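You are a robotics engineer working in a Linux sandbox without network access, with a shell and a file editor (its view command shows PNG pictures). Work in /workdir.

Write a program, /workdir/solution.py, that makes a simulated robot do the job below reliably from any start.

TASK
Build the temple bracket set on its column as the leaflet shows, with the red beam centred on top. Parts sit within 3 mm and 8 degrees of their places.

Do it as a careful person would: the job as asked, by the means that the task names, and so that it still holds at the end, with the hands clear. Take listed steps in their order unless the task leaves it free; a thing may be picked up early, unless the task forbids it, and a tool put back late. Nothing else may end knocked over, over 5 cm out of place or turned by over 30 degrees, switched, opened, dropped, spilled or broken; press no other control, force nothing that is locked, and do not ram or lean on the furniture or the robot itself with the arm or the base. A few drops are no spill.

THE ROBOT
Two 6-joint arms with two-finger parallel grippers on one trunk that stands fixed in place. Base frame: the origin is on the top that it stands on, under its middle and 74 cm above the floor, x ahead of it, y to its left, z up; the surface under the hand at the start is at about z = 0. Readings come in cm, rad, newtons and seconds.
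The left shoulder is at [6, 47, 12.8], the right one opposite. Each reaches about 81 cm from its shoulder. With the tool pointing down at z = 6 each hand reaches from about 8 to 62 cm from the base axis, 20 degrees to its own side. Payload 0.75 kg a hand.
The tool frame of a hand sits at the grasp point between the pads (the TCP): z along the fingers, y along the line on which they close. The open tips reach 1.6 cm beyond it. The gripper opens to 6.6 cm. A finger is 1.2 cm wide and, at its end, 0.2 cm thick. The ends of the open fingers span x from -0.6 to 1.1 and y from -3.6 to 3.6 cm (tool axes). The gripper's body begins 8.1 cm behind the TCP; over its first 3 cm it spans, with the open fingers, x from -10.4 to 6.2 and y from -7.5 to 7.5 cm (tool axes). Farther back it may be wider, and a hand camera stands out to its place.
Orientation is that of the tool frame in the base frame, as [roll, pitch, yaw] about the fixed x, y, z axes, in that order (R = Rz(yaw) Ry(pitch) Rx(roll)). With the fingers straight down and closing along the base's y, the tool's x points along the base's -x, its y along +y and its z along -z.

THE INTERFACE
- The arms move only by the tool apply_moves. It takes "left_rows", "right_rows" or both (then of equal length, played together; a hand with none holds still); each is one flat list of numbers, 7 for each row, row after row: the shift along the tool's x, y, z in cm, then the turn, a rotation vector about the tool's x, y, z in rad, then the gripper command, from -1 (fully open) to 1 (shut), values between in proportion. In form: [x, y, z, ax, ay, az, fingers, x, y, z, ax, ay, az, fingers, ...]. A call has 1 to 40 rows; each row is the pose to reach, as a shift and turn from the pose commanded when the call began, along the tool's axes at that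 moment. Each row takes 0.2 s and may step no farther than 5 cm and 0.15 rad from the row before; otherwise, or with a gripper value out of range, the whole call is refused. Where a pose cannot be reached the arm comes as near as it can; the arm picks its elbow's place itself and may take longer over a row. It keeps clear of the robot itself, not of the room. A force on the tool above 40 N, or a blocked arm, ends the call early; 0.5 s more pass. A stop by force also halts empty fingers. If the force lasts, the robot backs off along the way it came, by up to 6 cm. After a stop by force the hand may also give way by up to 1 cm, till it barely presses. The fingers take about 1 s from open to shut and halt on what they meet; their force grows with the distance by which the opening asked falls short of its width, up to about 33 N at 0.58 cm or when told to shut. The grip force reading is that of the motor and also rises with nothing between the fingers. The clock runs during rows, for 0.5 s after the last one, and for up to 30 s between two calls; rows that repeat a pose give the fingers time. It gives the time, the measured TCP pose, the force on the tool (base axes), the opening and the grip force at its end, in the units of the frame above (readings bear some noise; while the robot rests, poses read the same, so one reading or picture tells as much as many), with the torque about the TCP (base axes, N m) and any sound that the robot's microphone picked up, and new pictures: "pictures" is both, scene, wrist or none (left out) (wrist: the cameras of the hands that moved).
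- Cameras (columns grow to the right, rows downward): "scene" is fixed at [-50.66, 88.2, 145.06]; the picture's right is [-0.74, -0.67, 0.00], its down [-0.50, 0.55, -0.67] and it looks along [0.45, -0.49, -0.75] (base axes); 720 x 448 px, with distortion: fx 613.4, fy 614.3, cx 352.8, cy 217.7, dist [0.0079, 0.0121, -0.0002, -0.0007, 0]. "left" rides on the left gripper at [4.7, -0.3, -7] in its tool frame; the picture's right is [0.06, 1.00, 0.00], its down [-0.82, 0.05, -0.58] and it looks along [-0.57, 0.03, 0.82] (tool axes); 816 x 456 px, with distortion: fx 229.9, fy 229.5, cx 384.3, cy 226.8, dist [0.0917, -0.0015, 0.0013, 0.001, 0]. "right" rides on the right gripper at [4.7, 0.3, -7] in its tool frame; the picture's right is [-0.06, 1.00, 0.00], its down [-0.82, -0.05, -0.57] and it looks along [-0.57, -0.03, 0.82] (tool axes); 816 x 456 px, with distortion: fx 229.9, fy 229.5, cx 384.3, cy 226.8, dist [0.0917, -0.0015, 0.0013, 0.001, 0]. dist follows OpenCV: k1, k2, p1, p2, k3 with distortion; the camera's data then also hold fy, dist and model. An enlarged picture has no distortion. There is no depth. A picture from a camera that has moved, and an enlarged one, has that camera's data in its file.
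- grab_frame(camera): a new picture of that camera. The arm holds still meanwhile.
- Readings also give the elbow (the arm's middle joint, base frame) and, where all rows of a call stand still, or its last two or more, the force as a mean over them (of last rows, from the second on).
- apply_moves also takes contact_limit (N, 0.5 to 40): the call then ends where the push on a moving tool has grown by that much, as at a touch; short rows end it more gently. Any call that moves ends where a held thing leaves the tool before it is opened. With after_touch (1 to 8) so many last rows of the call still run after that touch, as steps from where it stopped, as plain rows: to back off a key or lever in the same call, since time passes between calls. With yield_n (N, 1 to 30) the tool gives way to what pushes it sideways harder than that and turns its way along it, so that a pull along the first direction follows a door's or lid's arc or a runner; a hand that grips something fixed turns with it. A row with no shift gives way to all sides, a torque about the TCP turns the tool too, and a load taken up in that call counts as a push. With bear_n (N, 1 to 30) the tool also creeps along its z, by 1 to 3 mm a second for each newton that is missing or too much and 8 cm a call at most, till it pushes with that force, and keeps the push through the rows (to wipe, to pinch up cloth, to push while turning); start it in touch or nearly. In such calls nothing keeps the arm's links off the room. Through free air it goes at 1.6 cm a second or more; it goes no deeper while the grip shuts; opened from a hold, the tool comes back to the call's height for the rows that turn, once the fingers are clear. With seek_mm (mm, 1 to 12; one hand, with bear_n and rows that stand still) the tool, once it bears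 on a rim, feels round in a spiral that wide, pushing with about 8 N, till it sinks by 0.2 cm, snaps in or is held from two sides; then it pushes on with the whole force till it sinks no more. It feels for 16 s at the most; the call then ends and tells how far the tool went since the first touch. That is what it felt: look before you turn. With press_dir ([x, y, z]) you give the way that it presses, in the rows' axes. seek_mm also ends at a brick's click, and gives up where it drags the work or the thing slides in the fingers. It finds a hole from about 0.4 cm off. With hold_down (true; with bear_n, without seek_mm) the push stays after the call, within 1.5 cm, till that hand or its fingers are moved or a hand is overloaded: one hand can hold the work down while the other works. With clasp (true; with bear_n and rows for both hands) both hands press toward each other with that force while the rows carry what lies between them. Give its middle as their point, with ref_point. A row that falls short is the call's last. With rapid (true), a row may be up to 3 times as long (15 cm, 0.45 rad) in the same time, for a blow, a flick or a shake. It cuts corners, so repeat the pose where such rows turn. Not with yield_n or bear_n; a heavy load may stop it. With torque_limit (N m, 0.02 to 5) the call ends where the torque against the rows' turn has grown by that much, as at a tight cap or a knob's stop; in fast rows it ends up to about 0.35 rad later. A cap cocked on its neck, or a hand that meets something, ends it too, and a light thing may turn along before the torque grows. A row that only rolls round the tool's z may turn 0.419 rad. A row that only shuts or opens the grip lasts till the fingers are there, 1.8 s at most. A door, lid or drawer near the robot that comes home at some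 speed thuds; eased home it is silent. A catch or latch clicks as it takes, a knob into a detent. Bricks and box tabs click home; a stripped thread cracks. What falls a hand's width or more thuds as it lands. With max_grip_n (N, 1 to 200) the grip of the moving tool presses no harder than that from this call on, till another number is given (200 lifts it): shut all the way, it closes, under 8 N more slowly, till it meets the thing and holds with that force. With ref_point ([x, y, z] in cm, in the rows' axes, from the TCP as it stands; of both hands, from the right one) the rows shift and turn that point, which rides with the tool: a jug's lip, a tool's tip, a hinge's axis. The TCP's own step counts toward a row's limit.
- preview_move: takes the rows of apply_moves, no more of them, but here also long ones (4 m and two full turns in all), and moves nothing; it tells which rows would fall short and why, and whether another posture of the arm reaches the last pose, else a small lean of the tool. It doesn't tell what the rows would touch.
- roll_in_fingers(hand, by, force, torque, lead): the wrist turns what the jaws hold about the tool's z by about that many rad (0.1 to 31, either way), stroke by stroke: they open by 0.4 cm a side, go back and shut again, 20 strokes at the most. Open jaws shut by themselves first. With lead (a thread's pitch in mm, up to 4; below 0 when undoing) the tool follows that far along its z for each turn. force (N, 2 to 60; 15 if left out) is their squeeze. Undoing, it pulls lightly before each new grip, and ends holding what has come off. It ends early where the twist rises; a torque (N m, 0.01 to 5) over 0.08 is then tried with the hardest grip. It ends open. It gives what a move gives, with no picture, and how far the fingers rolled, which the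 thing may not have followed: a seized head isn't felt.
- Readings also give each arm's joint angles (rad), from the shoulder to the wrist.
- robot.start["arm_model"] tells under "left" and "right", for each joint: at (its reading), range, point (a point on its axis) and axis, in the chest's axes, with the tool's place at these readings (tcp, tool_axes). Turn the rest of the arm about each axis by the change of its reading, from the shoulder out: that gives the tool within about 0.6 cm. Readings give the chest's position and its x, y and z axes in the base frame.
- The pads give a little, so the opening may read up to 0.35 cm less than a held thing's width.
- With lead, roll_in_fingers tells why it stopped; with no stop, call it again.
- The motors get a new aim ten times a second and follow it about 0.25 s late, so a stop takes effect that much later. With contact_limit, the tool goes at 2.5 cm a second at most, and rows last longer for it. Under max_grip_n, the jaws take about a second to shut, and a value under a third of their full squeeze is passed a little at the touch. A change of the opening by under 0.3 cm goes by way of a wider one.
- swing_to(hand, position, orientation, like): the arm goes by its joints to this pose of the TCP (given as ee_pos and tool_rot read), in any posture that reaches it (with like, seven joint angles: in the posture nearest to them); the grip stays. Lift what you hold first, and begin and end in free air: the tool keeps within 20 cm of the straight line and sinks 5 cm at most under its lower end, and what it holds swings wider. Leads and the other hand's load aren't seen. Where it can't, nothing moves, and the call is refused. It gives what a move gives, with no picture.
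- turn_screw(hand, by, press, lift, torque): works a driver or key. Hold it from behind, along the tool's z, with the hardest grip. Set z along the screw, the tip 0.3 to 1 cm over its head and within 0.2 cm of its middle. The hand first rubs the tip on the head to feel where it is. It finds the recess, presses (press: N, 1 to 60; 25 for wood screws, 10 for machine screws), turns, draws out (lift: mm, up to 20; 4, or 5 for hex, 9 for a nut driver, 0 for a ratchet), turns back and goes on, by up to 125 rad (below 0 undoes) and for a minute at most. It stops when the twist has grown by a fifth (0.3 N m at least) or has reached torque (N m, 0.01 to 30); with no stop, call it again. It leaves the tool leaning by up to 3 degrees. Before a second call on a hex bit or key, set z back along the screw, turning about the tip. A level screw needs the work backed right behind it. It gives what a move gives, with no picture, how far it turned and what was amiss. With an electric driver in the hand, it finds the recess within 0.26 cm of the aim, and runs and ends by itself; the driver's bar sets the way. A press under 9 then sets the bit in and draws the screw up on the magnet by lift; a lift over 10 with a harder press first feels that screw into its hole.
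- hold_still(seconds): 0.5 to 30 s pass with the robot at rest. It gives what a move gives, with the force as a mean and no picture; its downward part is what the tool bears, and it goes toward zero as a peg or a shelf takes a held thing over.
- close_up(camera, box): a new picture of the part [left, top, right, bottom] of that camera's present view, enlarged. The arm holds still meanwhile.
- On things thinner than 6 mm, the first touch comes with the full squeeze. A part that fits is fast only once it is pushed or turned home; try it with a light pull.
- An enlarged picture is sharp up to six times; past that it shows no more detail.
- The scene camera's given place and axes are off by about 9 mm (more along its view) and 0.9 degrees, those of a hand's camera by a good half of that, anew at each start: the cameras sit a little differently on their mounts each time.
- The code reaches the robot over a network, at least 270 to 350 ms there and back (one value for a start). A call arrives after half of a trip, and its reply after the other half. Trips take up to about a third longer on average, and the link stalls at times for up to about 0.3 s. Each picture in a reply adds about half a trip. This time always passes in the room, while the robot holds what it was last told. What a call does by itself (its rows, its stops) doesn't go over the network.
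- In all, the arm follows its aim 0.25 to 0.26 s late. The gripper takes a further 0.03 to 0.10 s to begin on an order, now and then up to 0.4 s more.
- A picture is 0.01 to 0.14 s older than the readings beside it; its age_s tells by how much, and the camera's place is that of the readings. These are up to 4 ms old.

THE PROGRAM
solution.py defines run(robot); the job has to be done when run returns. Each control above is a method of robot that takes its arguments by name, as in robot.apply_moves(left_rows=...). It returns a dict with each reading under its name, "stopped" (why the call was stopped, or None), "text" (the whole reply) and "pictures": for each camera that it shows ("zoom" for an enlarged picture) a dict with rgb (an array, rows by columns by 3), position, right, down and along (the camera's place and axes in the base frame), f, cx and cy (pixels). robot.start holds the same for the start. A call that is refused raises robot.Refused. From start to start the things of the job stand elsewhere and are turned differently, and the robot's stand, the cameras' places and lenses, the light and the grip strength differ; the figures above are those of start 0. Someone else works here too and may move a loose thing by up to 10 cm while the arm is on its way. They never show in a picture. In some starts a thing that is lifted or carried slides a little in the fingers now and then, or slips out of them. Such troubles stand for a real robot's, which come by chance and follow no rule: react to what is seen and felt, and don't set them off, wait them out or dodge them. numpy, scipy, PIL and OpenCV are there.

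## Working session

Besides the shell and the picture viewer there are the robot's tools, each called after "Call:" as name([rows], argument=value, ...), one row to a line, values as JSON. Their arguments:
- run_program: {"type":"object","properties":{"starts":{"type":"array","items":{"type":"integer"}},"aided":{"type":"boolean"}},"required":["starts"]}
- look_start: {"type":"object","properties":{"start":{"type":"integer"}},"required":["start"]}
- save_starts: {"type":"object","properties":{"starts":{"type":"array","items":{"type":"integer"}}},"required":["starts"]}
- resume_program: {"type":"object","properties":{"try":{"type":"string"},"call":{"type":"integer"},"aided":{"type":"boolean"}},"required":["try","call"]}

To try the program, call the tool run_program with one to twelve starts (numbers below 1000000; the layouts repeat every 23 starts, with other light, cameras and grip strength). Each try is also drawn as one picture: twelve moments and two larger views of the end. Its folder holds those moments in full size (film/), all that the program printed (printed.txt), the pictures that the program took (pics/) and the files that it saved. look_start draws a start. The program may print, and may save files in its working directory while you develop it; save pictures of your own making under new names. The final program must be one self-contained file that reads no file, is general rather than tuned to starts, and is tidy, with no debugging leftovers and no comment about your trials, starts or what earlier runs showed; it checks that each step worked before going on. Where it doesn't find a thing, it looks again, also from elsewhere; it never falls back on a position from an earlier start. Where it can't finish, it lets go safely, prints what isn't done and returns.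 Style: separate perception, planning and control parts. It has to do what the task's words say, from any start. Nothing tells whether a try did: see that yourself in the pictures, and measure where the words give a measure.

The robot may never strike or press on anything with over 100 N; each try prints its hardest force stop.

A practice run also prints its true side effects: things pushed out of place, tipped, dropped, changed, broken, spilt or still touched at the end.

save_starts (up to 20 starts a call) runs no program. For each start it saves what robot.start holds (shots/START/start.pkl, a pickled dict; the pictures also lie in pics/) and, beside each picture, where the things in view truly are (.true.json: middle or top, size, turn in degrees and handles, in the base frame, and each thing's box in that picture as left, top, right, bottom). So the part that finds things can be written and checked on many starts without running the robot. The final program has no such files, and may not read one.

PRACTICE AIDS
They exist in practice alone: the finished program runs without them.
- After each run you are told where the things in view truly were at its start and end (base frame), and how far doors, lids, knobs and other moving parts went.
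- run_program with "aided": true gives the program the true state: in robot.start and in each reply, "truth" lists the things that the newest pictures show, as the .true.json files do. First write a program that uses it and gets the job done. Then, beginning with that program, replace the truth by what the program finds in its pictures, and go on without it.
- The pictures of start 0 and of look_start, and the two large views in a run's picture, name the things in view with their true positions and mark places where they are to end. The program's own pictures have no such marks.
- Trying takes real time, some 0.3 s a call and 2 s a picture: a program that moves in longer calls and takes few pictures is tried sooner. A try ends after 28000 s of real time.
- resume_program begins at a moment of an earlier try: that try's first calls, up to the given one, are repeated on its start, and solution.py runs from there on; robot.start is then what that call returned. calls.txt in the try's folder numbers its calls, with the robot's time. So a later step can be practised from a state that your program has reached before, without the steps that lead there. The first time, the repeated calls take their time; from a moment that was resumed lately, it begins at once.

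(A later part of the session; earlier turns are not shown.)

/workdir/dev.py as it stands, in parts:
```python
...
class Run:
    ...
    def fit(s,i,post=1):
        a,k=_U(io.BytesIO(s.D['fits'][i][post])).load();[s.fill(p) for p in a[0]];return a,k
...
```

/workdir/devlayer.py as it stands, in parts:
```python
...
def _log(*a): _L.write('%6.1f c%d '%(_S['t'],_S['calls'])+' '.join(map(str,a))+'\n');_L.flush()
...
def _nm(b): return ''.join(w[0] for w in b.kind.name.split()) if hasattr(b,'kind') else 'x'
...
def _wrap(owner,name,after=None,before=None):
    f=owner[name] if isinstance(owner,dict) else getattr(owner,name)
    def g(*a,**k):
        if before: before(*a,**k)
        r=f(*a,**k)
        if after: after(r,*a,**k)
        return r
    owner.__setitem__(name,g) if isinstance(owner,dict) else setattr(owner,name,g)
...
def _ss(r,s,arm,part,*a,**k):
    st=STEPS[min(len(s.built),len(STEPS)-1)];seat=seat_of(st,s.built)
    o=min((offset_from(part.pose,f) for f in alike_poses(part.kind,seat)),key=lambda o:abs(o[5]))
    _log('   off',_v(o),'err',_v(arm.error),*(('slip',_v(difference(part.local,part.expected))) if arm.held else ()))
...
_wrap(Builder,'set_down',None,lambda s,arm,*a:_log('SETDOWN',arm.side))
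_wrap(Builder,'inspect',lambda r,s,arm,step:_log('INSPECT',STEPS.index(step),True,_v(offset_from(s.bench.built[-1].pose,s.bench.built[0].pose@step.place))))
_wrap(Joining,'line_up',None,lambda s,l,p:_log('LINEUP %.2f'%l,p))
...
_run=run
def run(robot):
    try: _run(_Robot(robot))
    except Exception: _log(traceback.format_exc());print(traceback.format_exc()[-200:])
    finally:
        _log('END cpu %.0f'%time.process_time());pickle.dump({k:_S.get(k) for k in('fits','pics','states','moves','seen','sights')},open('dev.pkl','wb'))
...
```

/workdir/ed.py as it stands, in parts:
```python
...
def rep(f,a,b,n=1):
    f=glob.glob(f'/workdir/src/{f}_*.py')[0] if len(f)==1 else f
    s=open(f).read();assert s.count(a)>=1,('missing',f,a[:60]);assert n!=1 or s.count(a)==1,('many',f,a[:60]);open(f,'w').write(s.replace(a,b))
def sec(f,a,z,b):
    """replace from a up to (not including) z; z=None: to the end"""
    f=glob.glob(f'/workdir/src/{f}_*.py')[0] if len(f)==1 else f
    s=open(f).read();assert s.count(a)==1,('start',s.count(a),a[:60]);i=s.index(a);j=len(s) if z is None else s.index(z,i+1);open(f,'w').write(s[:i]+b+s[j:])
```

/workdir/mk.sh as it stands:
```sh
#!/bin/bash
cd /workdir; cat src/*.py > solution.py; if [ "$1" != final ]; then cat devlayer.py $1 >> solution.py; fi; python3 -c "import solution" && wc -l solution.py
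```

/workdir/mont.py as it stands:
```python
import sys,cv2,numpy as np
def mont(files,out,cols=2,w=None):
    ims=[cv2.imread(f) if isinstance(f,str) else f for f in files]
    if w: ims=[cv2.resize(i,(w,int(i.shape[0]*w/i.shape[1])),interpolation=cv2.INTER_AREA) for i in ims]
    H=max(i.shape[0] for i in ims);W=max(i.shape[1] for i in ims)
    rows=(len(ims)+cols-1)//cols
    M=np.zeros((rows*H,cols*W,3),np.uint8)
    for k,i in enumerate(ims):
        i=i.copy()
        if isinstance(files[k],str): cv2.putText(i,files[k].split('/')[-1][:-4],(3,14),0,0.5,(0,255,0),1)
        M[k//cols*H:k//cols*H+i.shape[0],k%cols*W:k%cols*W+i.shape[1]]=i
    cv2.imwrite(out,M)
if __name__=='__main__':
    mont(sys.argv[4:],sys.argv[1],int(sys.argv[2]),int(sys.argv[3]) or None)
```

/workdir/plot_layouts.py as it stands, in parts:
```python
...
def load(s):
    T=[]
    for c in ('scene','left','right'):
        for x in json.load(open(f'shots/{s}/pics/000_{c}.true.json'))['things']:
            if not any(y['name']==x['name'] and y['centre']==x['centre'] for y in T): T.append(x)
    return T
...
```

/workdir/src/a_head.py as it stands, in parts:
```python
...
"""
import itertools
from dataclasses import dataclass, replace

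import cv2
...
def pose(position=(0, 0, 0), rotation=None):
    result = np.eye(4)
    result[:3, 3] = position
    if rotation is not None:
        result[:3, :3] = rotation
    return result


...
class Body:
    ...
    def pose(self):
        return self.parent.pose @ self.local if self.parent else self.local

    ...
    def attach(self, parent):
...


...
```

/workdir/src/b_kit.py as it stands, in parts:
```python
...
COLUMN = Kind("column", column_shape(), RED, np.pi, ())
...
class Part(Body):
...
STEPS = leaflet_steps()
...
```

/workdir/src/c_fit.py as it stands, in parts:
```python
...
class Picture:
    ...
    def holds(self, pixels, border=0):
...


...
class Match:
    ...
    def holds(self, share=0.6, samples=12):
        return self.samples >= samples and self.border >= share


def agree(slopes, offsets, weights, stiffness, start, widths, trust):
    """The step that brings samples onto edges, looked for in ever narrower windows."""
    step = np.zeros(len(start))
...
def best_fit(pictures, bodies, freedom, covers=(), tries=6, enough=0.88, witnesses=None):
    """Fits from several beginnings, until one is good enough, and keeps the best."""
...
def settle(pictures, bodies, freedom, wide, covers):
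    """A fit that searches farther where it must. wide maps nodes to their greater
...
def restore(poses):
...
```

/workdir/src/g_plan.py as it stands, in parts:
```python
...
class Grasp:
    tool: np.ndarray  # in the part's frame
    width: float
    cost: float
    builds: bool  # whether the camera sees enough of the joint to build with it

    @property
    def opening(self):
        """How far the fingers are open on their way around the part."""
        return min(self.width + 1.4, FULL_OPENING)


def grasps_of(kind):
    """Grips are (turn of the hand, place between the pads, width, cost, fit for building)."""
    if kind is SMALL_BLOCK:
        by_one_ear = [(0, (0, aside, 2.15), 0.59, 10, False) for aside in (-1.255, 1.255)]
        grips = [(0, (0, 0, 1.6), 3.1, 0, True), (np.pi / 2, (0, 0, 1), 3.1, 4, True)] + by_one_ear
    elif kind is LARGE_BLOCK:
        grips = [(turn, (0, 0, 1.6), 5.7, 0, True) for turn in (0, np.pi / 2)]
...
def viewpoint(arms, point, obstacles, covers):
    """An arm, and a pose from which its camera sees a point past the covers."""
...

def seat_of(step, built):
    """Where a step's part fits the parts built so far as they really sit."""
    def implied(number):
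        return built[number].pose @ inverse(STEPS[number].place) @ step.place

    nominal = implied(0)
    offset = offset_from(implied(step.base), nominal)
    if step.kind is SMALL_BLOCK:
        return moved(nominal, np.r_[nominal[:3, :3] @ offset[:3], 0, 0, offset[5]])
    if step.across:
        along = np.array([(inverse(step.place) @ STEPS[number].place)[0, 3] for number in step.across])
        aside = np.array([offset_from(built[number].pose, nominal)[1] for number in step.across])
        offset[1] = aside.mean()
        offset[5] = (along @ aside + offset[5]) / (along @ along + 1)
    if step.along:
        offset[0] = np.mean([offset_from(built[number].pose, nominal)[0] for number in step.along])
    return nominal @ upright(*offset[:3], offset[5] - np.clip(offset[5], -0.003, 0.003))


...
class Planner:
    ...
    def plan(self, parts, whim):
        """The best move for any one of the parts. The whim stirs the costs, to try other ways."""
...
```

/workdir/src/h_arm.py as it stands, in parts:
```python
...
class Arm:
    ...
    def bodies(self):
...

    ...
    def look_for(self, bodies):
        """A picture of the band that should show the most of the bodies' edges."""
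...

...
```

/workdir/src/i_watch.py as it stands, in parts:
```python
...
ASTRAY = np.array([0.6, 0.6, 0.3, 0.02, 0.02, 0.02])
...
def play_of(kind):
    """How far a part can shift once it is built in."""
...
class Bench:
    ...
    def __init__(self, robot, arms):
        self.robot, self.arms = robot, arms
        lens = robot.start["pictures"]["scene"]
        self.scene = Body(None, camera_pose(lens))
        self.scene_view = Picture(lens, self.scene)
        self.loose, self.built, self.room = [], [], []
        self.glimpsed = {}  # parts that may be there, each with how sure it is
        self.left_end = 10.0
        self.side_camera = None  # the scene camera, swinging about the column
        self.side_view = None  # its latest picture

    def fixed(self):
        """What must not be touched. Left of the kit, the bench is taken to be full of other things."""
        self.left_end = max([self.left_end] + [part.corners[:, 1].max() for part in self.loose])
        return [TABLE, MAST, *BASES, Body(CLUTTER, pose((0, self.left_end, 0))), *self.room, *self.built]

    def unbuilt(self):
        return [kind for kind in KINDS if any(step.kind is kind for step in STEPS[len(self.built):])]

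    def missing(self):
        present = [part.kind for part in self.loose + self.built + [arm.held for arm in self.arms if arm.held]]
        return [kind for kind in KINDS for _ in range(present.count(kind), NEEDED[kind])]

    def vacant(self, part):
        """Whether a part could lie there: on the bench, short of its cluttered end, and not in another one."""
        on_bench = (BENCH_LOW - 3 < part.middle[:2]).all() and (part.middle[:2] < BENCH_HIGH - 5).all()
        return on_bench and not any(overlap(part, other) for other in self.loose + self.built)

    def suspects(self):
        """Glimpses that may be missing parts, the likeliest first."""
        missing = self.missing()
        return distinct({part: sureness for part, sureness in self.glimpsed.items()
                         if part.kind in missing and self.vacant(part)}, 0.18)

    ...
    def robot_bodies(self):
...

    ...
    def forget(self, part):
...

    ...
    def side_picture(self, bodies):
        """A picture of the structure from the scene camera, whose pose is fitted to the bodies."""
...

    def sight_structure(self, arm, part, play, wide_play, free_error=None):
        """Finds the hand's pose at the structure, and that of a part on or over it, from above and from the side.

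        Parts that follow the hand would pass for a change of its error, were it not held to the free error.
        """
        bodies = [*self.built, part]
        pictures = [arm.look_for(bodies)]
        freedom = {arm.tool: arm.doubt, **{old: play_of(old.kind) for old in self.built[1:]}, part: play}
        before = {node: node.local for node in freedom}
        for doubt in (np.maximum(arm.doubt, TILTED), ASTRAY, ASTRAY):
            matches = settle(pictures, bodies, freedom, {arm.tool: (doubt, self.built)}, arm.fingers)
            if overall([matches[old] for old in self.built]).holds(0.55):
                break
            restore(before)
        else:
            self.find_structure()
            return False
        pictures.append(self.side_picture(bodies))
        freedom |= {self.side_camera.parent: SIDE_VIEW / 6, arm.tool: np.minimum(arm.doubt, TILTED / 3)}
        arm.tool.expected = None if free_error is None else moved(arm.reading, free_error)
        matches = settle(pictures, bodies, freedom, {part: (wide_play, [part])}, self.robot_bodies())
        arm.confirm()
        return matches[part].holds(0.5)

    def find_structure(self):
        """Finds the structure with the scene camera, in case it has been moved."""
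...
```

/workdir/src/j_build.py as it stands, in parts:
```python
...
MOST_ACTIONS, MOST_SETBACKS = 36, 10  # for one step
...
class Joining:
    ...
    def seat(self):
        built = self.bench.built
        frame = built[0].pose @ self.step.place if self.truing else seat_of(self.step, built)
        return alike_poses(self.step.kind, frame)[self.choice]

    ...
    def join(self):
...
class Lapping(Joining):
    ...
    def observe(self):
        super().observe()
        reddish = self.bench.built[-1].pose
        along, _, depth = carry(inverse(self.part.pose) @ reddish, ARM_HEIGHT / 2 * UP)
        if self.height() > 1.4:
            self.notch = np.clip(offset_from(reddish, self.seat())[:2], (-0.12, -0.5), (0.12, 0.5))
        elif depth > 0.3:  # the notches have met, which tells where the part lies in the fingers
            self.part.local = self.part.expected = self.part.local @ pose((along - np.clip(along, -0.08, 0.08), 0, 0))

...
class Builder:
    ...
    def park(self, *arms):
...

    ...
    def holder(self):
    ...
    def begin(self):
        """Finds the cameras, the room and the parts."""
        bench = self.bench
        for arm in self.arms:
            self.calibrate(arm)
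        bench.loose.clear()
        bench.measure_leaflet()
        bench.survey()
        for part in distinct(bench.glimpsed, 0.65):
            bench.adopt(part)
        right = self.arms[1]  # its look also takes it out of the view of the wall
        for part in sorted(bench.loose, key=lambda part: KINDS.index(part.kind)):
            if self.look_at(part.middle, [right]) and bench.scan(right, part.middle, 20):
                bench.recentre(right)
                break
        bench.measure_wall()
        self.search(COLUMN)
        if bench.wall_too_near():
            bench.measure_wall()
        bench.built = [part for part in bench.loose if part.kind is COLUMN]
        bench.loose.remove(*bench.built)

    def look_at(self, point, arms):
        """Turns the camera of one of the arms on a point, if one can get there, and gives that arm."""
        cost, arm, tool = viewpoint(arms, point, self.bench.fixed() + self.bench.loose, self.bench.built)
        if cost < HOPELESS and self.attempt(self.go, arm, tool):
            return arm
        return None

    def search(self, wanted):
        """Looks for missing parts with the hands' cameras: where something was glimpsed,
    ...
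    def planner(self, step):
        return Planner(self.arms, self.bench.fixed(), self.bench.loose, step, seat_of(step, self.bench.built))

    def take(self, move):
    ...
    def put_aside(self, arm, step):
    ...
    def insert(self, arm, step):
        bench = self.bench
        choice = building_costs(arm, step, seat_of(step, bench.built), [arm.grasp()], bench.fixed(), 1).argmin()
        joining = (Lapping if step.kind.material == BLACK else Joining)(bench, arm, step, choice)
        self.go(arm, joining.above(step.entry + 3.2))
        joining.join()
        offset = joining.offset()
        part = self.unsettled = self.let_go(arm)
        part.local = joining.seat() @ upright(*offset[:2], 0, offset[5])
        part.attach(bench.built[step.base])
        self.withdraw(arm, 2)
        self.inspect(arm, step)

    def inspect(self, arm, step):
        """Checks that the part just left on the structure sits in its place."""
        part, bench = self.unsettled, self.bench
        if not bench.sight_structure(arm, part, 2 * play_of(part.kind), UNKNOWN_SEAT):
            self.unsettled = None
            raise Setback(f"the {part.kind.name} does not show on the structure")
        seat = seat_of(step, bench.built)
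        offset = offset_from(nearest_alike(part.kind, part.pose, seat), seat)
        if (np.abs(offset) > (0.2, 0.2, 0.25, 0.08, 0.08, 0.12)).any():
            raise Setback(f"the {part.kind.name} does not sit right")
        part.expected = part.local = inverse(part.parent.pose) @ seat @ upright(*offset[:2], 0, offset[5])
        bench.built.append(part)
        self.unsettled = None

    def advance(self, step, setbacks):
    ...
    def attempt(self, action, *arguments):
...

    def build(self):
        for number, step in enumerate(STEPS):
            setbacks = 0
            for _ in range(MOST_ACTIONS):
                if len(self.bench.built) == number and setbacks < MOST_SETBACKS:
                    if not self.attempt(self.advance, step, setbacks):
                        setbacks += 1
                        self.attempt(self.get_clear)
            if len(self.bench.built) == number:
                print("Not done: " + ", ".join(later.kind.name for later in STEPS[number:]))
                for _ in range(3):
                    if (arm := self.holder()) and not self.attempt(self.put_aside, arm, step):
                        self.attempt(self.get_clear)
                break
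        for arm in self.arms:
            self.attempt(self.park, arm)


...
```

View /workdir/v/c.png

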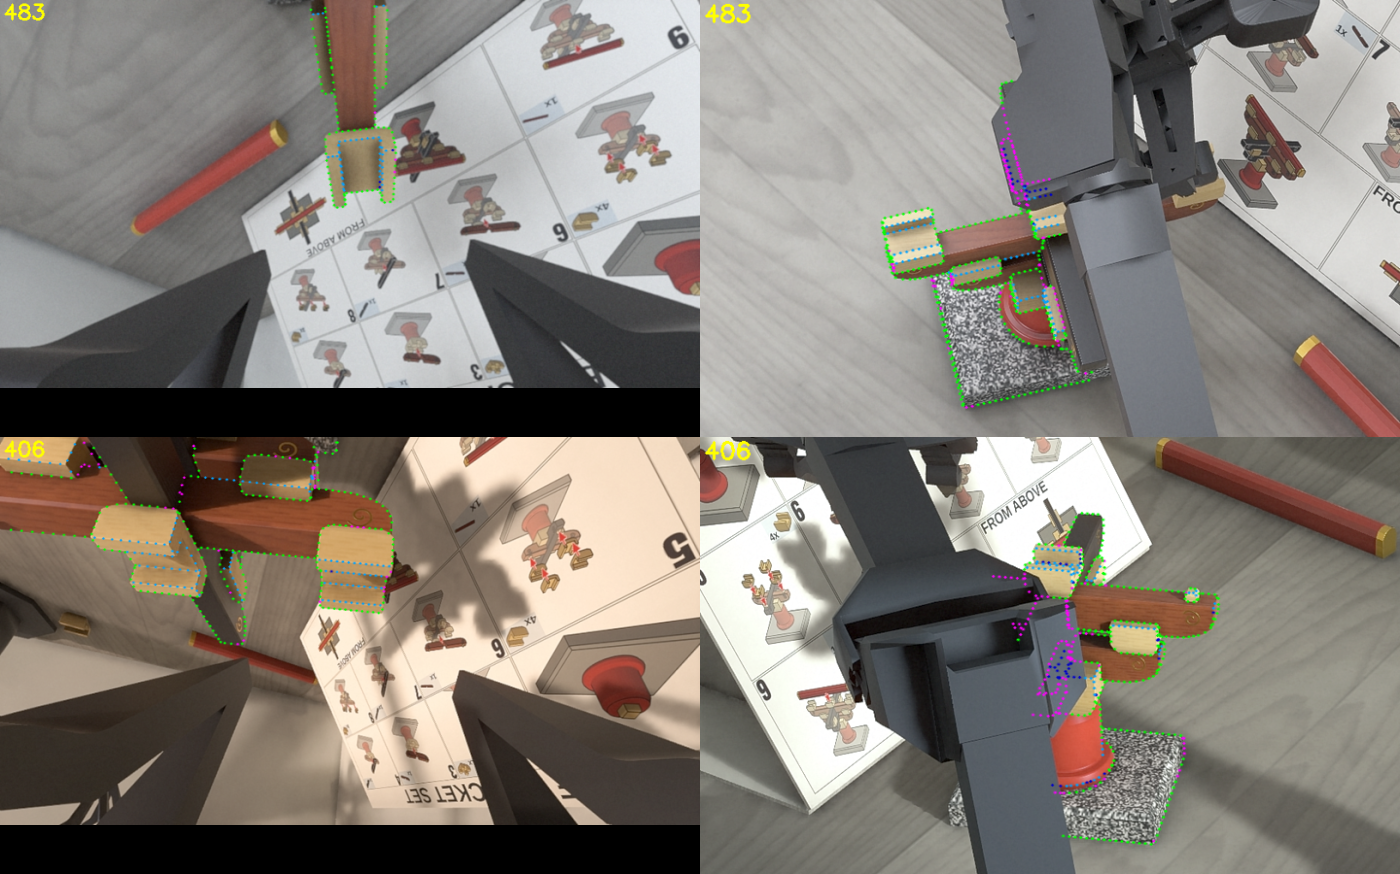

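```bash
cd /workdir && cat dev.py; cat t_mock.py; cat ed.py
```

```text
"""dev helpers: loads the production sources"""
import glob,json,pickle,time,sys,os
for _f in sorted(glob.glob('/workdir/src/*.py')): exec(compile(open(_f).read(),_f,'exec'))
from mont import mont
from plot_layouts import load
np.set_printoptions(precision=2,suppress=True,linewidth=170)
NAMES={'stone-footed column':COLUMN,'large bearing block':LARGE_BLOCK,'small bearing block':SMALL_BLOCK,'short reddish arm':SHORT_REDDISH,'short black arm':SHORT_BLACK,'long reddish arm':LONG_REDDISH,'long black arm':LONG_BLACK,'eave beam':BEAM}
def true_parts(s): return [Part(NAMES[t['name']],upright(*t['centre'][:2],0,np.radians(t['yaw']))) for t in load(s%23) if t['name'] in NAMES]
def campose(p): return pose(p['position'],Rotation.from_matrix(np.array([p['right'],p['down'],p['along']]).T).as_matrix())
def loaddata(f):
    d=json.load(open(f[:-3]+'json'));d['rgb']=cv2.imread(f)[...,::-1];return d
def loadpic(f):
    d=loaddata(f);return Picture(d,Body(None,campose(d)))
def draw(pic,bodies,covers=(),k=1,spacing=4,gamma=.75):
    im=np.ascontiguousarray((255*(pic.rgb[...,::-1]/255.)**gamma).astype(np.uint8))
    im=cv2.resize(im,None,fx=k,fy=k,interpolation=cv2.INTER_CUBIC)
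    if bodies:
        o=Outline(pic,bodies,spacing,covers);off,w=o.candidates(5);ok=(w*(abs(off)<1.5)).max(1)>.15
        for p,c,g in zip((o.pixels+.5)*k-.5,o.contrast,ok): cv2.circle(im,(int(p[0]*16),int(p[1]*16)),13,((0,255,0) if c else (255,160,0)) if g else ((255,0,255) if c else (200,0,0)),-1,cv2.LINE_AA,4)
    return im
import io
class _U(pickle.Unpickler):
    def persistent_load(s,p):
        if p[0] in('rgb','robot'): return None
        o=globals()[p[0]]
        return o if len(p)==1 else (o[p[1]].shape if p[0]=='KINDS' else o[p[1]])
    def find_class(s,m,n): return globals()[n] if n in globals() and not m.startswith(('numpy','scipy','builtins')) else super().find_class(m,n)
class Run:
    def __init__(s,name):
        s.dir=glob.glob(f'/workdir/runs/{name}')[0];s.D=pickle.load(open(s.dir+'/dev.pkl','rb'))
        s.files=sorted(glob.glob(s.dir+'/pics/*zoom.png'),key=lambda f:int(os.path.basename(f).split('_')[0]))
    def fill(s,p): p.rgb=cv2.imread(s.files[p.number])[...,::-1].astype(np.float32);return p
    def fit(s,i,post=1):
        a,k=_U(io.BytesIO(s.D['fits'][i][post])).load();[s.fill(p) for p in a[0]];return a,k
    def find(s,i):
        a,k,r=_U(io.BytesIO(s.D['pics'][i])).load();s.fill(a[0]);return a,k,r
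    def state(s,c): return _U(io.BytesIO(s.D['states'][c])).load()
class Refused(Exception): pass
class Replay:
    """robot that hands out the logged pictures"""
    Refused=Refused
    def __init__(s,run,n): s.run,s.n=run,n
    def close_up(s,camera,box):
        s.n+=1;return {'pictures':{'zoom':loaddata(s.run.files[s.n-1])}}
def sight(R,i):
    c,n,b=R.D['sights'][i];bench,a=_U(io.BytesIO(b)).load();bench.robot=Replay(R,n);return c,n,bench,a
def events(R):
    """log lines with the index of the last sight before them"""
    k=-1;out=[]
    for l in open(R.dir+'/log.txt'):
        if '   off [' in l: k+=1
        elif any(w in l for w in('LINEUP','DELIB','DIP','INSERT','INSPECT')): out.append((k,l.split(None,2)[2].strip()))
    return out
def blocked_cases(R):
    E=events(R)
    for i,(k,l) in enumerate(E):
        if l.startswith('DELIB'):
            j=E[i+2][0];yield 'blocked',j-2,j-1
            j=E[i+3][0];yield 'in',j-1,j
def findargs(R,i):
    a,k,r=R.find(i);d=dict(doubt=0.,covers=(),hints=());d.update(zip('picture kinds low high doubt covers hints'.split(),a));d.update(k);return d
Shape.__getattr__=lambda s,n:(s.low+s.high)/2 if n=='middle' else object.__getattribute__(s,n)
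def wrap(a,p=2*np.pi): return (a+p/2)%p-p/2
"""control-flow smoke test: belief = truth, dead-band arm"""
from dev import *
ROOMS=pickle.load(open('rooms.pkl','rb'))
class Mock:
    Refused=Refused
    def __init__(s,n):
        s.n=n;s.start=pickle.load(open(f'shots/{n}/start.pkl','rb'));s.r=dict(s.start);s.calls=0
    def apply_moves(s,**k):
        (key,rows),=k.items();side=key[:-5];arm=s.B.arms[SIDES.index(side)];rows=np.reshape(rows,(-1,7));s.calls+=1
        assert len(rows)<=40
        P=[np.eye(4)]+[moved(np.eye(4),r[:6]) for r in rows];q=arm.joints
        for a,b in zip(P,P[1:]):
            d=difference(b,a);assert length(d[:3])<=5 and length(d[3:])<=.15,d
            c=joints_for(side,arm.command@b);q=np.clip(q,c-arm.lead(q,1)+arm.slack,c-arm.lead(q,-1)+arm.slack)
        q=q+RANDOM.normal(0,.0006,6)
        s.r[side+'_joint angles']=np.insert(q*((-1,1,1,-1,1,-1) if side=='left' else 1),2,0)
        w=(1-rows[-1,6])*3.3;s.r[side+'_opening']=w if w>0 else (arm.opening if arm.held else s.width-.05)
        s.r.update(stopped=None,text='');return s.r
    def swing_to(s,hand,position,orientation,like):
        arm=s.B.arms[SIDES.index(hand)];s.calls+=1;q=arm.joints
        c=joints_for(hand,moved(pose(position,Rotation.from_euler('xyz',orientation).as_matrix()),RANDOM.normal(0,1,6)*np.repeat([.035,.0015],3)))
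        q=np.clip(q,c-arm.lead(q,1)+arm.slack,c-arm.lead(q,-1)+arm.slack)
        s.r[hand+'_joint angles']=np.insert(q*JOINT_SIGNS[hand],2,0);s.r.update(stopped=None,text='');return s.r
    def preview_move(s,**k): return {'text':'ok'}
def setup(n,change=None):
    m=Mock(n);B=m.B=Builder(m);b=B.bench;P=true_parts(n)
    if change: change(P)
    w,_,l=ROOMS[n];w=w.copy();w[1,3]=min(w[1,3],-59)
    b.room=[Body(block((0,30),(-150,150),(-1,150)),w),Body(Shape([Solid([(back,y,z) for back,z in[(0,0),(16,26.5),(19.5,0)] for y in(-22,22)])]),l)]
    def survey(*a,**k): b.loose+=[p for p in P if p not in b.loose+b.built]
    b.survey=survey;b.rummage=lambda *a:None
    for f in 'measure_leaflet measure_wall wall_too_near calibrate scan sight sight_held sight_structure find_structure'.split(): setattr(b,f,lambda *a,**k:True)
    b.tipped_since=lambda *a:False
    close=B.close_on
    def close_on(mv): m.width=mv.grasp.width;close(mv)
    B.close_on=close_on;return m,B,b,P
def play(n):
    m,B,b,P=setup(n);t=time.process_time();B.build();print(n,'built',len(b.built),'calls',m.calls,'%.0fs'%(time.process_time()-t))
if __name__=='__main__':
    for n in sys.argv[1:]: play(int(n))
import glob
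def rep(f,a,b,n=1):
    f=glob.glob(f'/workdir/src/{f}_*.py')[0] if len(f)==1 else f
    s=open(f).read();assert s.count(a)>=1,('missing',f,a[:60]);assert n!=1 or s.count(a)==1,('many',f,a[:60]);open(f,'w').write(s.replace(a,b))
def sec(f,a,z,b):
    """replace from a up to (not including) z; z=None: to the end"""
    f=glob.glob(f'/workdir/src/{f}_*.py')[0] if len(f)==1 else f
    s=open(f).read();assert s.count(a)==1,('start',s.count(a),a[:60]);i=s.index(a);j=len(s) if z is None else s.index(z,i+1);open(f,'w').write(s[:i]+b+s[j:])
```

```bash
cd /workdir && cat > t_gone.py <<'E'
from dev import *
import re
rows=[]
for d in sorted(glob.glob('runs/04[03]*'))[int(sys.argv[1])::2]:
    R=Run(d[5:]);last=None
    for l in open(d+'/log.txt'):
        m=re.search(r' fit(\d+) p (\d+) (\d+) ',l)
        if m: last=int(m.group(1))
        m=re.search(r'INSPECT (\d+)',l)
        if m:
            k=int(m.group(1));a,_=R.fit(last);pics,bodies,freedom,covers=a[:4]
            for extra in ([],[k+1]):
                if extra and k==13: continue
                B=list(bodies)
                for e in extra:
                    p=Part(STEPS[e].kind,seat_of(STEPS[e],bodies));p.attach(bodies[STEPS[e].base]);B.append(p)
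                for v,pic in enumerate(pics):
                    fr={p:play_of(p.kind) for p in B[1:]};before={n:n.local for n in fr}
                    M=best_fit([pic],B,fr,covers,3,.8);restore(before)
                    for i,p in enumerate(B):
                        if not extra or i==k+1: rows.append((d[5:],last,k,i,v,bool(extra),M[p].samples,M[p].border))
pickle.dump(rows,open(f'/tmp/gone{sys.argv[1]}.pkl','wb'))
E
export OMP_NUM_THREADS=1 OPENBLAS_NUM_THREADS=1; (python3 t_gone.py 0 & python3 t_gone.py 1; wait); cat > /tmp/q.py <<'E'
import pickle,numpy as np
R=sum((pickle.load(open(f'/tmp/gone{i}.pkl','rb')) for i in (0,1)),[])
for v in (0,1):
  for ph in (0,1):
    print('view',v,'phantom',ph)
    for g in ([1],[2],[3],[4,5,6,7],[8],[9],[10,11,12],[13]):
        r=[x for x in R if x[4]==v and x[5]==ph and x[3] in g];b=np.array([x[7] for x in r if x[6]>=15])
        print('  ',g,len(r),len(b),np.percentile(b,[0,1,5,50] if not ph else [50,80,95,100]).round(2))
E
python3 /tmp/q.py
```

```text
view 0 phantom 0
   [1] 303 278 [0.51 0.59 0.71 0.9 ]
   [2] 279 151 [0.43 0.49 0.76 0.92]
   [3] 255 180 [0.62 0.68 0.75 0.91]
   [4, 5, 6, 7] 783 632 [0.38 0.55 0.68 0.93]
   [8] 138 115 [0.66 0.72 0.79 0.93]
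   [9] 115 93 [0.83 0.83 0.87 0.97]
   [10, 11, 12] 207 151 [0.12 0.65 0.83 0.97]
   [13] 23 23 [0.93 0.93 0.94 0.99]
view 0 phantom 1Traceback (most recent call last):
  File "/tmp/q.py", line 8, in <module>
    print('  ',g,len(r),len(b),np.percentile(b,[0,1,5,50] if not ph else [50,80,95,100]).round(2))
                               ~~~~~~~~~~~~~^^^^^^^^^^^^^^^^^^^^^^^^^^^^^^^^^^^^^^^^^^^^
    return _quantile_unchecked(
        a, q, axis, out, overwrite_input, method, keepdims, weights)
    return _ureduce(a,
                    func=_quantile_ureduce_func,
    ...<5 lines>...
                    overwrite_input=overwrite_input,
                    method=method)
    r = func(a, **kwargs)
    result = _quantile(arr,
                       quantiles=q,
    ...<2 lines>...
                       out=out,
                       weights=wgt)
    slices_having_nans = np.isnan(arr[-1, ...])
                                  ~~~^^^^^^^^^
IndexError: index -1 is out of bounds for axis 0 with size 0
```

```bash
cd /workdir && sed -i 's/        print(.  .,g,/        if len(b): print("  ",g,/' /tmp/q.py && python3 /tmp/q.py | tail -26
```

```text
   [13] 23 23 [0.93 0.93 0.94 0.99]
view 0 phantom 1
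   [2] 24 24 [0.03 0.05 0.1  0.11]
   [3] 24 24 [0.1  0.13 0.13 0.14]
   [4, 5, 6, 7] 94 52 [0.   0.03 0.07 0.12]
   [8] 23 23 [0.08 0.15 0.24 0.37]
   [9] 23 23 [0.18 0.21 0.3  0.32]
   [10, 11, 12] 69 49 [0.   0.07 0.13 0.22]
   [13] 23 23 [0.12 0.14 0.31 0.36]
view 1 phantom 0
   [1] 303 288 [0.18 0.49 0.69 0.88]
   [2] 279 244 [0.66 0.7  0.77 0.94]
   [3] 255 222 [0.59 0.62 0.72 0.91]
   [4, 5, 6, 7] 783 711 [0.34 0.4  0.56 0.88]
   [8] 138 134 [0.65 0.69 0.77 0.92]
   [9] 115 112 [0.4  0.84 0.87 0.96]
   [10, 11, 12] 207 199 [0.6  0.67 0.75 0.92]
   [13] 23 23 [0.91 0.91 0.92 0.99]
view 1 phantom 1
   [2] 24 23 [0.01 0.03 0.14 0.19]
   [3] 24 21 [0.21 0.28 0.34 0.39]
   [4, 5, 6, 7] 94 84 [0.02 0.05 0.15 0.24]
   [8] 23 23 [0.01 0.08 0.13 0.2 ]
   [9] 23 23 [0.23 0.36 0.48 0.55]
   [10, 11, 12] 69 62 [0.02 0.08 0.17 0.32]
   [13] 23 23 [0.01 0.06 0.15 0.22]
```

```bash
cd /workdir && grep -n "built" src/*.py | grep -v "^src/i_watch\|^src/j_build" ; cat > /tmp/e.py <<'E'
import sys;sys.path.insert(0,'/workdir')
from ed import *
rep('i','''        self.loose, self.built, self.room = [], [], []
''','''        self.loose, self.room = [], []
        self.seated = {}  # the parts that are built in, by the numbers of their steps
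        self.rechecked = set()  # those of them that have had a closer look
''')
rep('i','''    def fixed(self):
''','''    @property
    def built(self):
        return [self.seated[number] for number in sorted(self.seated)]

    def steps_left(self):
        return [step for number, step in enumerate(STEPS) if number not in self.seated]

    def bears_others(self, number):
        return any(number in (STEPS[other].base, *STEPS[other].across) for other in self.seated)

    def fixed(self):
''')
rep('i','any(step.kind is kind for step in STEPS[len(self.built):])','any(step.kind is kind for step in self.steps_left())')
rep('i','''        freedom = {arm.tool: arm.doubt, **{old: play_of(old.kind) for old in self.built[1:]}, part: play}
''','''        freedom = {arm.tool: arm.doubt, **self.plays(), part: play}
''')
rep('i','''    def sight_structure(self, arm''','''    def plays(self):
        return {part: play_of(part.kind) for part in self.built[1:]}

    def sight_structure(self, arm''')
rep('i','''            self.side_camera = None


def grip_plays''','''            self.side_camera = None

    def in_doubt(self):
        """The steps, last first, whose parts the scene camera no longer shows in their places."""
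        covers = self.robot_bodies() + self.loose + [arm.held for arm in self.arms if arm.held]
        before = {part: part.local for part in self.built}
        matches = best_fit([self.side_picture(self.built)], self.built, self.plays(), covers, 3, 0.8)
        restore(before)
        if matches[self.built[0]].fails(0.45):
            self.find_structure()
            return []
        return sorted((number for number, part in self.seated.items()
                       if matches[part].fails(0.45) and part not in self.rechecked), reverse=True)

    def is_gone(self, arm, part):
        """Whether a hand's camera shows the structure without one of its parts."""
        self.rechecked.add(part)
        freedom = {arm.tool: arm.doubt, **self.plays()}
        before = {node: node.local for node in freedom}
        matches = settle([arm.look_for([part])], self.built, freedom, {arm.tool: (ASTRAY, self.built)}, arm.fingers)
        restore(before)
        return matches[part].fails(0.37) and any(match.holds(0.7, 30) for match in matches.values())


def grip_plays''')
rep('c','''        return self.samples >= samples and self.border >= share
''','''        return self.samples >= samples and self.border >= share

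    def fails(self, share, samples=15):
        return self.samples >= samples and self.border < share
''')
rep('g','''def seat_of(step, built):''','''def seat_of(step, seated):''')
rep('g','built[number]','seated[number]',3)
rep('j','''        built = self.bench.built
        frame = built[0].pose @ self.step.place if self.truing else seat_of(self.step, built)
''','''        seated = self.bench.seated
        frame = seated[0].pose @ self.step.place if self.truing else seat_of(self.step, seated)
''')
rep('j','''        reddish = self.bench.built[-1].pose
''','''        reddish = self.bench.seated[STEPS.index(self.step) - 1].pose
''')
rep('j','''        bench.built = [part for part in bench.loose if part.kind is COLUMN]
        bench.loose.remove(*bench.built)
''','''        bench.seated[0] = next(part for part in bench.loose if part.kind is COLUMN)
        bench.forget(bench.seated[0])
''')
rep('j','''    def look_at(self, point, arms):
        """Turns the camera of one of the arms on a point, if one can get there, and gives that arm."""
        cost, arm, tool = viewpoint(arms, point, self.bench.fixed() + self.bench.loose, self.bench.built)
''','''    def look_at(self, point, arms, sought=None):
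        """Turns the camera of one of the arms on a point, if one can get there, and gives that arm."""
        covers = [part for part in self.bench.built if part is not sought]
        cost, arm, tool = viewpoint(arms, point, self.bench.fixed() + self.bench.loose, covers)
''')
rep('j','seat_of(step, self.bench.built)','seat_of(step, self.bench.seated)')
rep('j','seat_of(step, bench.built)','seat_of(step, bench.seated)',2)
rep('j','bench.built[step.base]','bench.seated[step.base]')
rep('j','''        bench.built.append(part)
        self.unsettled = None
''','''        bench.seated[STEPS.index(step)] = part
        bench.rechecked.discard(part)
        self.unsettled = None

    def review(self, step):
        """Checks that all that was built still stands. A part that is gone has to be built in again."""
        bench = self.bench
        if len(bench.built) < 2 or self.unsettled or not bench.in_doubt():
            return
        self.park(*self.arms)
        for number in bench.in_doubt():
            if arm := self.holder():
                self.put_aside(arm, step)
            part = bench.seated[number]
            if (arm := self.look_at(part.middle, self.arms, part)) and bench.is_gone(arm, part):
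                if bench.bears_others(number):
                    print(f"Not done: a {part.kind.name} does not show in its place under the others")
                else:
                    print(f"Setback: a {part.kind.name} is gone from its place")
                    del bench.seated[number]
''')
sec('j','    def build(self):','def run(robot)','''    def give_up(self, steps):
        print("Not done: " + ", ".join(step.kind.name for step in steps))
        for _ in range(3):
            if (arm := self.holder()) and not self.attempt(self.put_aside, arm, steps[0]):
                self.attempt(self.get_clear)

    def build(self):
        actions, setbacks = Counter(), Counter()
        while steps := self.bench.steps_left():
            step = steps[0]
            actions[step] += 1
            if actions[step] > MOST_ACTIONS or setbacks[step] >= MOST_SETBACKS:
                self.give_up(steps)
                break
            if not self.attempt(self.advance, step, setbacks[step]):
                setbacks[step] += 1
                self.attempt(self.get_clear)
            if not self.attempt(self.review, step):
                self.attempt(self.get_clear)
        for arm in self.arms:
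            self.attempt(self.park, arm)


''')
rep('a','''import itertools
''','''import itertools
from collections import Counter
''')
rep('/workdir/devlayer.py','st=STEPS[min(len(s.built),len(STEPS)-1)];seat=seat_of(st,s.built)','st=s.steps_left()[0];seat=seat_of(st,s.seated)')
rep('/workdir/devlayer.py','s.bench.built[-1].pose','s.bench.seated[STEPS.index(step)].pose')
open('/workdir/devlayer.py','a').write('''_wrap(Bench,'in_doubt',lambda r,s:_log('REVIEW',r))
_wrap(Bench,'is_gone',lambda r,s,arm,p:_log('RECHECK',_nm(p),r))
_wrap(Bench,'find_structure',lambda r,s:_log('FINDSTRUCT',s.built[0].pose[:2,3].round(1)))
''')
rep('/workdir/t_mock.py',"    b.tipped_since=lambda *a:False\n","    b.tipped_since=lambda *a:False;b.in_doubt=lambda:[]\n")
E
python3 /tmp/e.py; cat st.py; export OMP_NUM_THREADS=1 OPENBLAS_NUM_THREADS=1; ./mk.sh; python3 t_mock.py 0 15; ls exp
```

```text
src/g_plan.py:276:def seat_of(step, built):
src/g_plan.py:277:    """Where a step's part fits the parts built so far as they really sit."""
src/g_plan.py:279:        return built[number].pose @ inverse(STEPS[number].place) @ step.place
src/g_plan.py:287:        aside = np.array([offset_from(built[number].pose, nominal)[1] for number in step.across])
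src/g_plan.py:291:        offset[0] = np.mean([offset_from(built[number].pose, nominal)[0] for number in step.along])
src/g_plan.py:358:        """Moves to free spots from which the part can be built in."""
import sys,glob,re
for d in sorted(glob.glob('/workdir/runs/'+sys.argv[1]+'*')):
    o=[]
    for l in open(d+'/log.txt'):
        w=l.split()
        if 'Error' in l: o.append(l.strip())
        if len(w)<3: continue
        k=w[2]
        if k=='INSERT': o.append(w[3]+w[4][0])
        elif k=='DIP': o[-1]+='+' if w[4]=='True' else '-'
        elif k=='SETDOWN': o.append('sd')
        elif k=='HANDOVER': o.append('HO')
        elif k=='LOOK': o.append('L')
        elif k.startswith('ASKEW'): o.append('A%s(%s)'%(k[5:],w[6] if len(w)>6 else ''))
        elif k=='DROP': o.append('DROP')
        elif k=='TAKE' and (m:=re.search(r'tilt (\d+)',l)) and int(m[1])>3: o.append('T'+m[1])
        elif k in('REFUSED','ANCHOR'): o.append(k.lower())
        elif k=='END': o.append('END %s %s cpu%s'%(w[0],w[1],w[4]))
        elif k=='SETBACK':
            t=' '.join(w[3:])
            if 'on purpose' in t or ('left the' in t and o[-1]=='DROP'): continue
            for a,b in[('left the tool','SLIP'),('force on','FORCE'),('not where','moved'),('its seat','unclear'),('to be seen','unseen'),('under the hand','nosight'),('squarely','unsquare'),('get around','noaround'),('cannot be','notake'),('sit right','notright')]:
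                if a in t: t=b
            o.append('[%s %s]'%(w[1],t[:60]))
    print(d[14:],re.sub(r'L( L)+',lambda m:'L%d'%m[0].count('L'),' '.join(o)))
2655 solution.py
0 built 14 calls 323 10s
15 built 14 calls 348 12s
base.py
blocked.py
drops.py
e1.py
e10.py
e2.py
e3.py
e4.py
e5.py
e6.py
e7.py
e8.py
e9.py
ear.py
prev.py
prev2.py
short.py
stop3.py
```

```bash
cd /workdir && cat > /tmp/e.py <<'E'
import sys;sys.path.insert(0,'/workdir')
from ed import *
rep('j','''        bench.rechecked.discard(part)
''','')
rep('/workdir/st.py',"        elif k=='DROP'","        elif k=='REVIEW' and w[3]!='[]': o.append('R'+''.join(w[3:]))\n        elif k=='RECHECK': o.append('gone' if w[4]=='True' else 'there')\n        elif k=='FINDSTRUCT': o.append('FS')\n        elif k=='DROP'")
E
python3 /tmp/e.py; cat > exp/knock.py <<'E'
# experiment: takes built parts off again behind the bench's back, to try the review
_todo={7:[5],9:[9,8,7],13:[13]}
_insp=Builder.inspect
def _inspect(s,arm,step):
    _insp(s,arm,step);b=s.bench;ghosts={};taken=[]
    for n in _todo.pop(STEPS.index(step),[]):
        g=ghosts[n]=b.seated.pop(n);p=s.unsettled=Part(g.kind,g.local,g.parent);_log('UNBUILD',n)
        s.take(s.planner(STEPS[n]).plan([p],0));s.put_aside(s.holder(),STEPS[n]);taken.append(p)
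    b.seated|=ghosts
    for p in taken: b.forget(p)
Builder.inspect=_inspect
E
export OMP_NUM_THREADS=1 OPENBLAS_NUM_THREADS=1; ./mk.sh exp/knock.py
```

```text
2665 solution.py
```

Call:
run_program(starts=[243])

```text
start 243: the program ran to its end; ended at 1417 s after 1114 calls; force stops 0; side effects: none; picture: runs/044_start243/film.png
truly, at the start (base frame, cm): stone-footed column middle [18.1, -8.0, 4.5], turned -27.0 degrees; large bearing block middle [14.7, 7.6, 1.8], turned 6.0 degrees; short reddish arm middle [28.8, 11.7, 1.6], turned -61.0 degrees; short black arm middle [9.7, 22.2, 1.6], turned 175.0 degrees; long reddish arm middle [48.5, 21.6, 1.6], turned 121.0 degrees; long black arm middle [34.0, -12.8, 1.6], turned 102.0 degrees; small bearing block middle [34.4, -41.3, 1.2], turned -31.0 degrees; small bearing block middle [46.9, -20.4, 1.2], turned -71.0 degrees; small bearing block middle [26.9, -38.0, 1.2], turned 6.0 degrees; small bearing block middle [32.0, -55.6, 1.2], turned -30.0 degrees; small bearing block middle [25.3, -24.0, 1.2], turned 70.0 degrees; small bearing block middle [32.3, -31.0, 1.2], turned -144.0 degrees; small bearing block middle [43.0, -10.9, 1.2], turned 43.0 degrees; eave beam middle [43.7, -47.8, 1.2], turned 107.0 degrees; arch panel middle [39.8, 48.6, 6.5], turned 0.0 degrees; lattice panel middle [39.8, 44.2, 6.5], turned 0.0 degrees
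truly, at the end (base frame, cm): stone-footed column middle [18.1, -8.0, 4.5], turned -27.0 degrees; large bearing block middle [18.1, -8.1, 9.6], turned -28.0 degrees; short reddish arm middle [18.2, -8.1, 11.4], turned 153.0 degrees; short black arm middle [18.1, -8.1, 11.4], turned 62.0 degrees; long reddish arm middle [18.1, -8.2, 15.3], turned 153.0 degrees; long black arm middle [18.1, -8.2, 15.3], turned 63.0 degrees; small bearing block middle [10.1, -4.1, 17.4], turned -27.0 degrees; small bearing block middle [20.6, -3.4, 13.6], turned -117.0 degrees; small bearing block middle [18.1, -8.2, 17.4], turned 153.0 degrees; small bearing block middle [26.1, -12.3, 17.4], turned -27.0 degrees; small bearing block middle [15.7, -12.8, 13.6], turned 63.0 degrees; small bearing block middle [22.9, -10.6, 13.5], turned -27.0 degrees; small bearing block middle [13.5, -5.7, 13.5], turned 153.0 degrees; eave beam middle [18.2, -8.3, 18.8], turned 153.0 degrees; arch panel middle [39.8, 48.6, 6.5], turned 0.0 degrees; lattice panel middle [39.8, 44.2, 6.5], turned 0.0 degrees
Setback: a small block is gone from its place
Setback: the small block does not show under the hand
Setback: the small block is not where it was
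Setback: a long black arm is gone from its place
Setback: a long reddish arm is gone from its place
Setback: a small block is gone from its place
Setback: a red beam is gone from its place
```

```bash
cd /workdir && python3 st.py 044; export OMP_NUM_THREADS=1 OPENBLAS_NUM_THREADS=1; ./mk.sh; cp -r src bak/15
```

```text
044_start243 L3 1l+ 2l+ 3l++ 4r+ 5r+ 6r+ 7r+ sd R[5] R[5] L gone L [c404 nosight] [c407 moved] 5r+ 8l+ 9r++ sd sd sd R[9,8,7] R[9,8,7,5] L gone L gone L gone L there L2 7r+ 8r+ 9r++ 10r+ 11l+ 12r+ 13r+ sd R[13] R[13] L gone L 13r+ END 1417.0 c1114 cpu193
2654 solution.py
```

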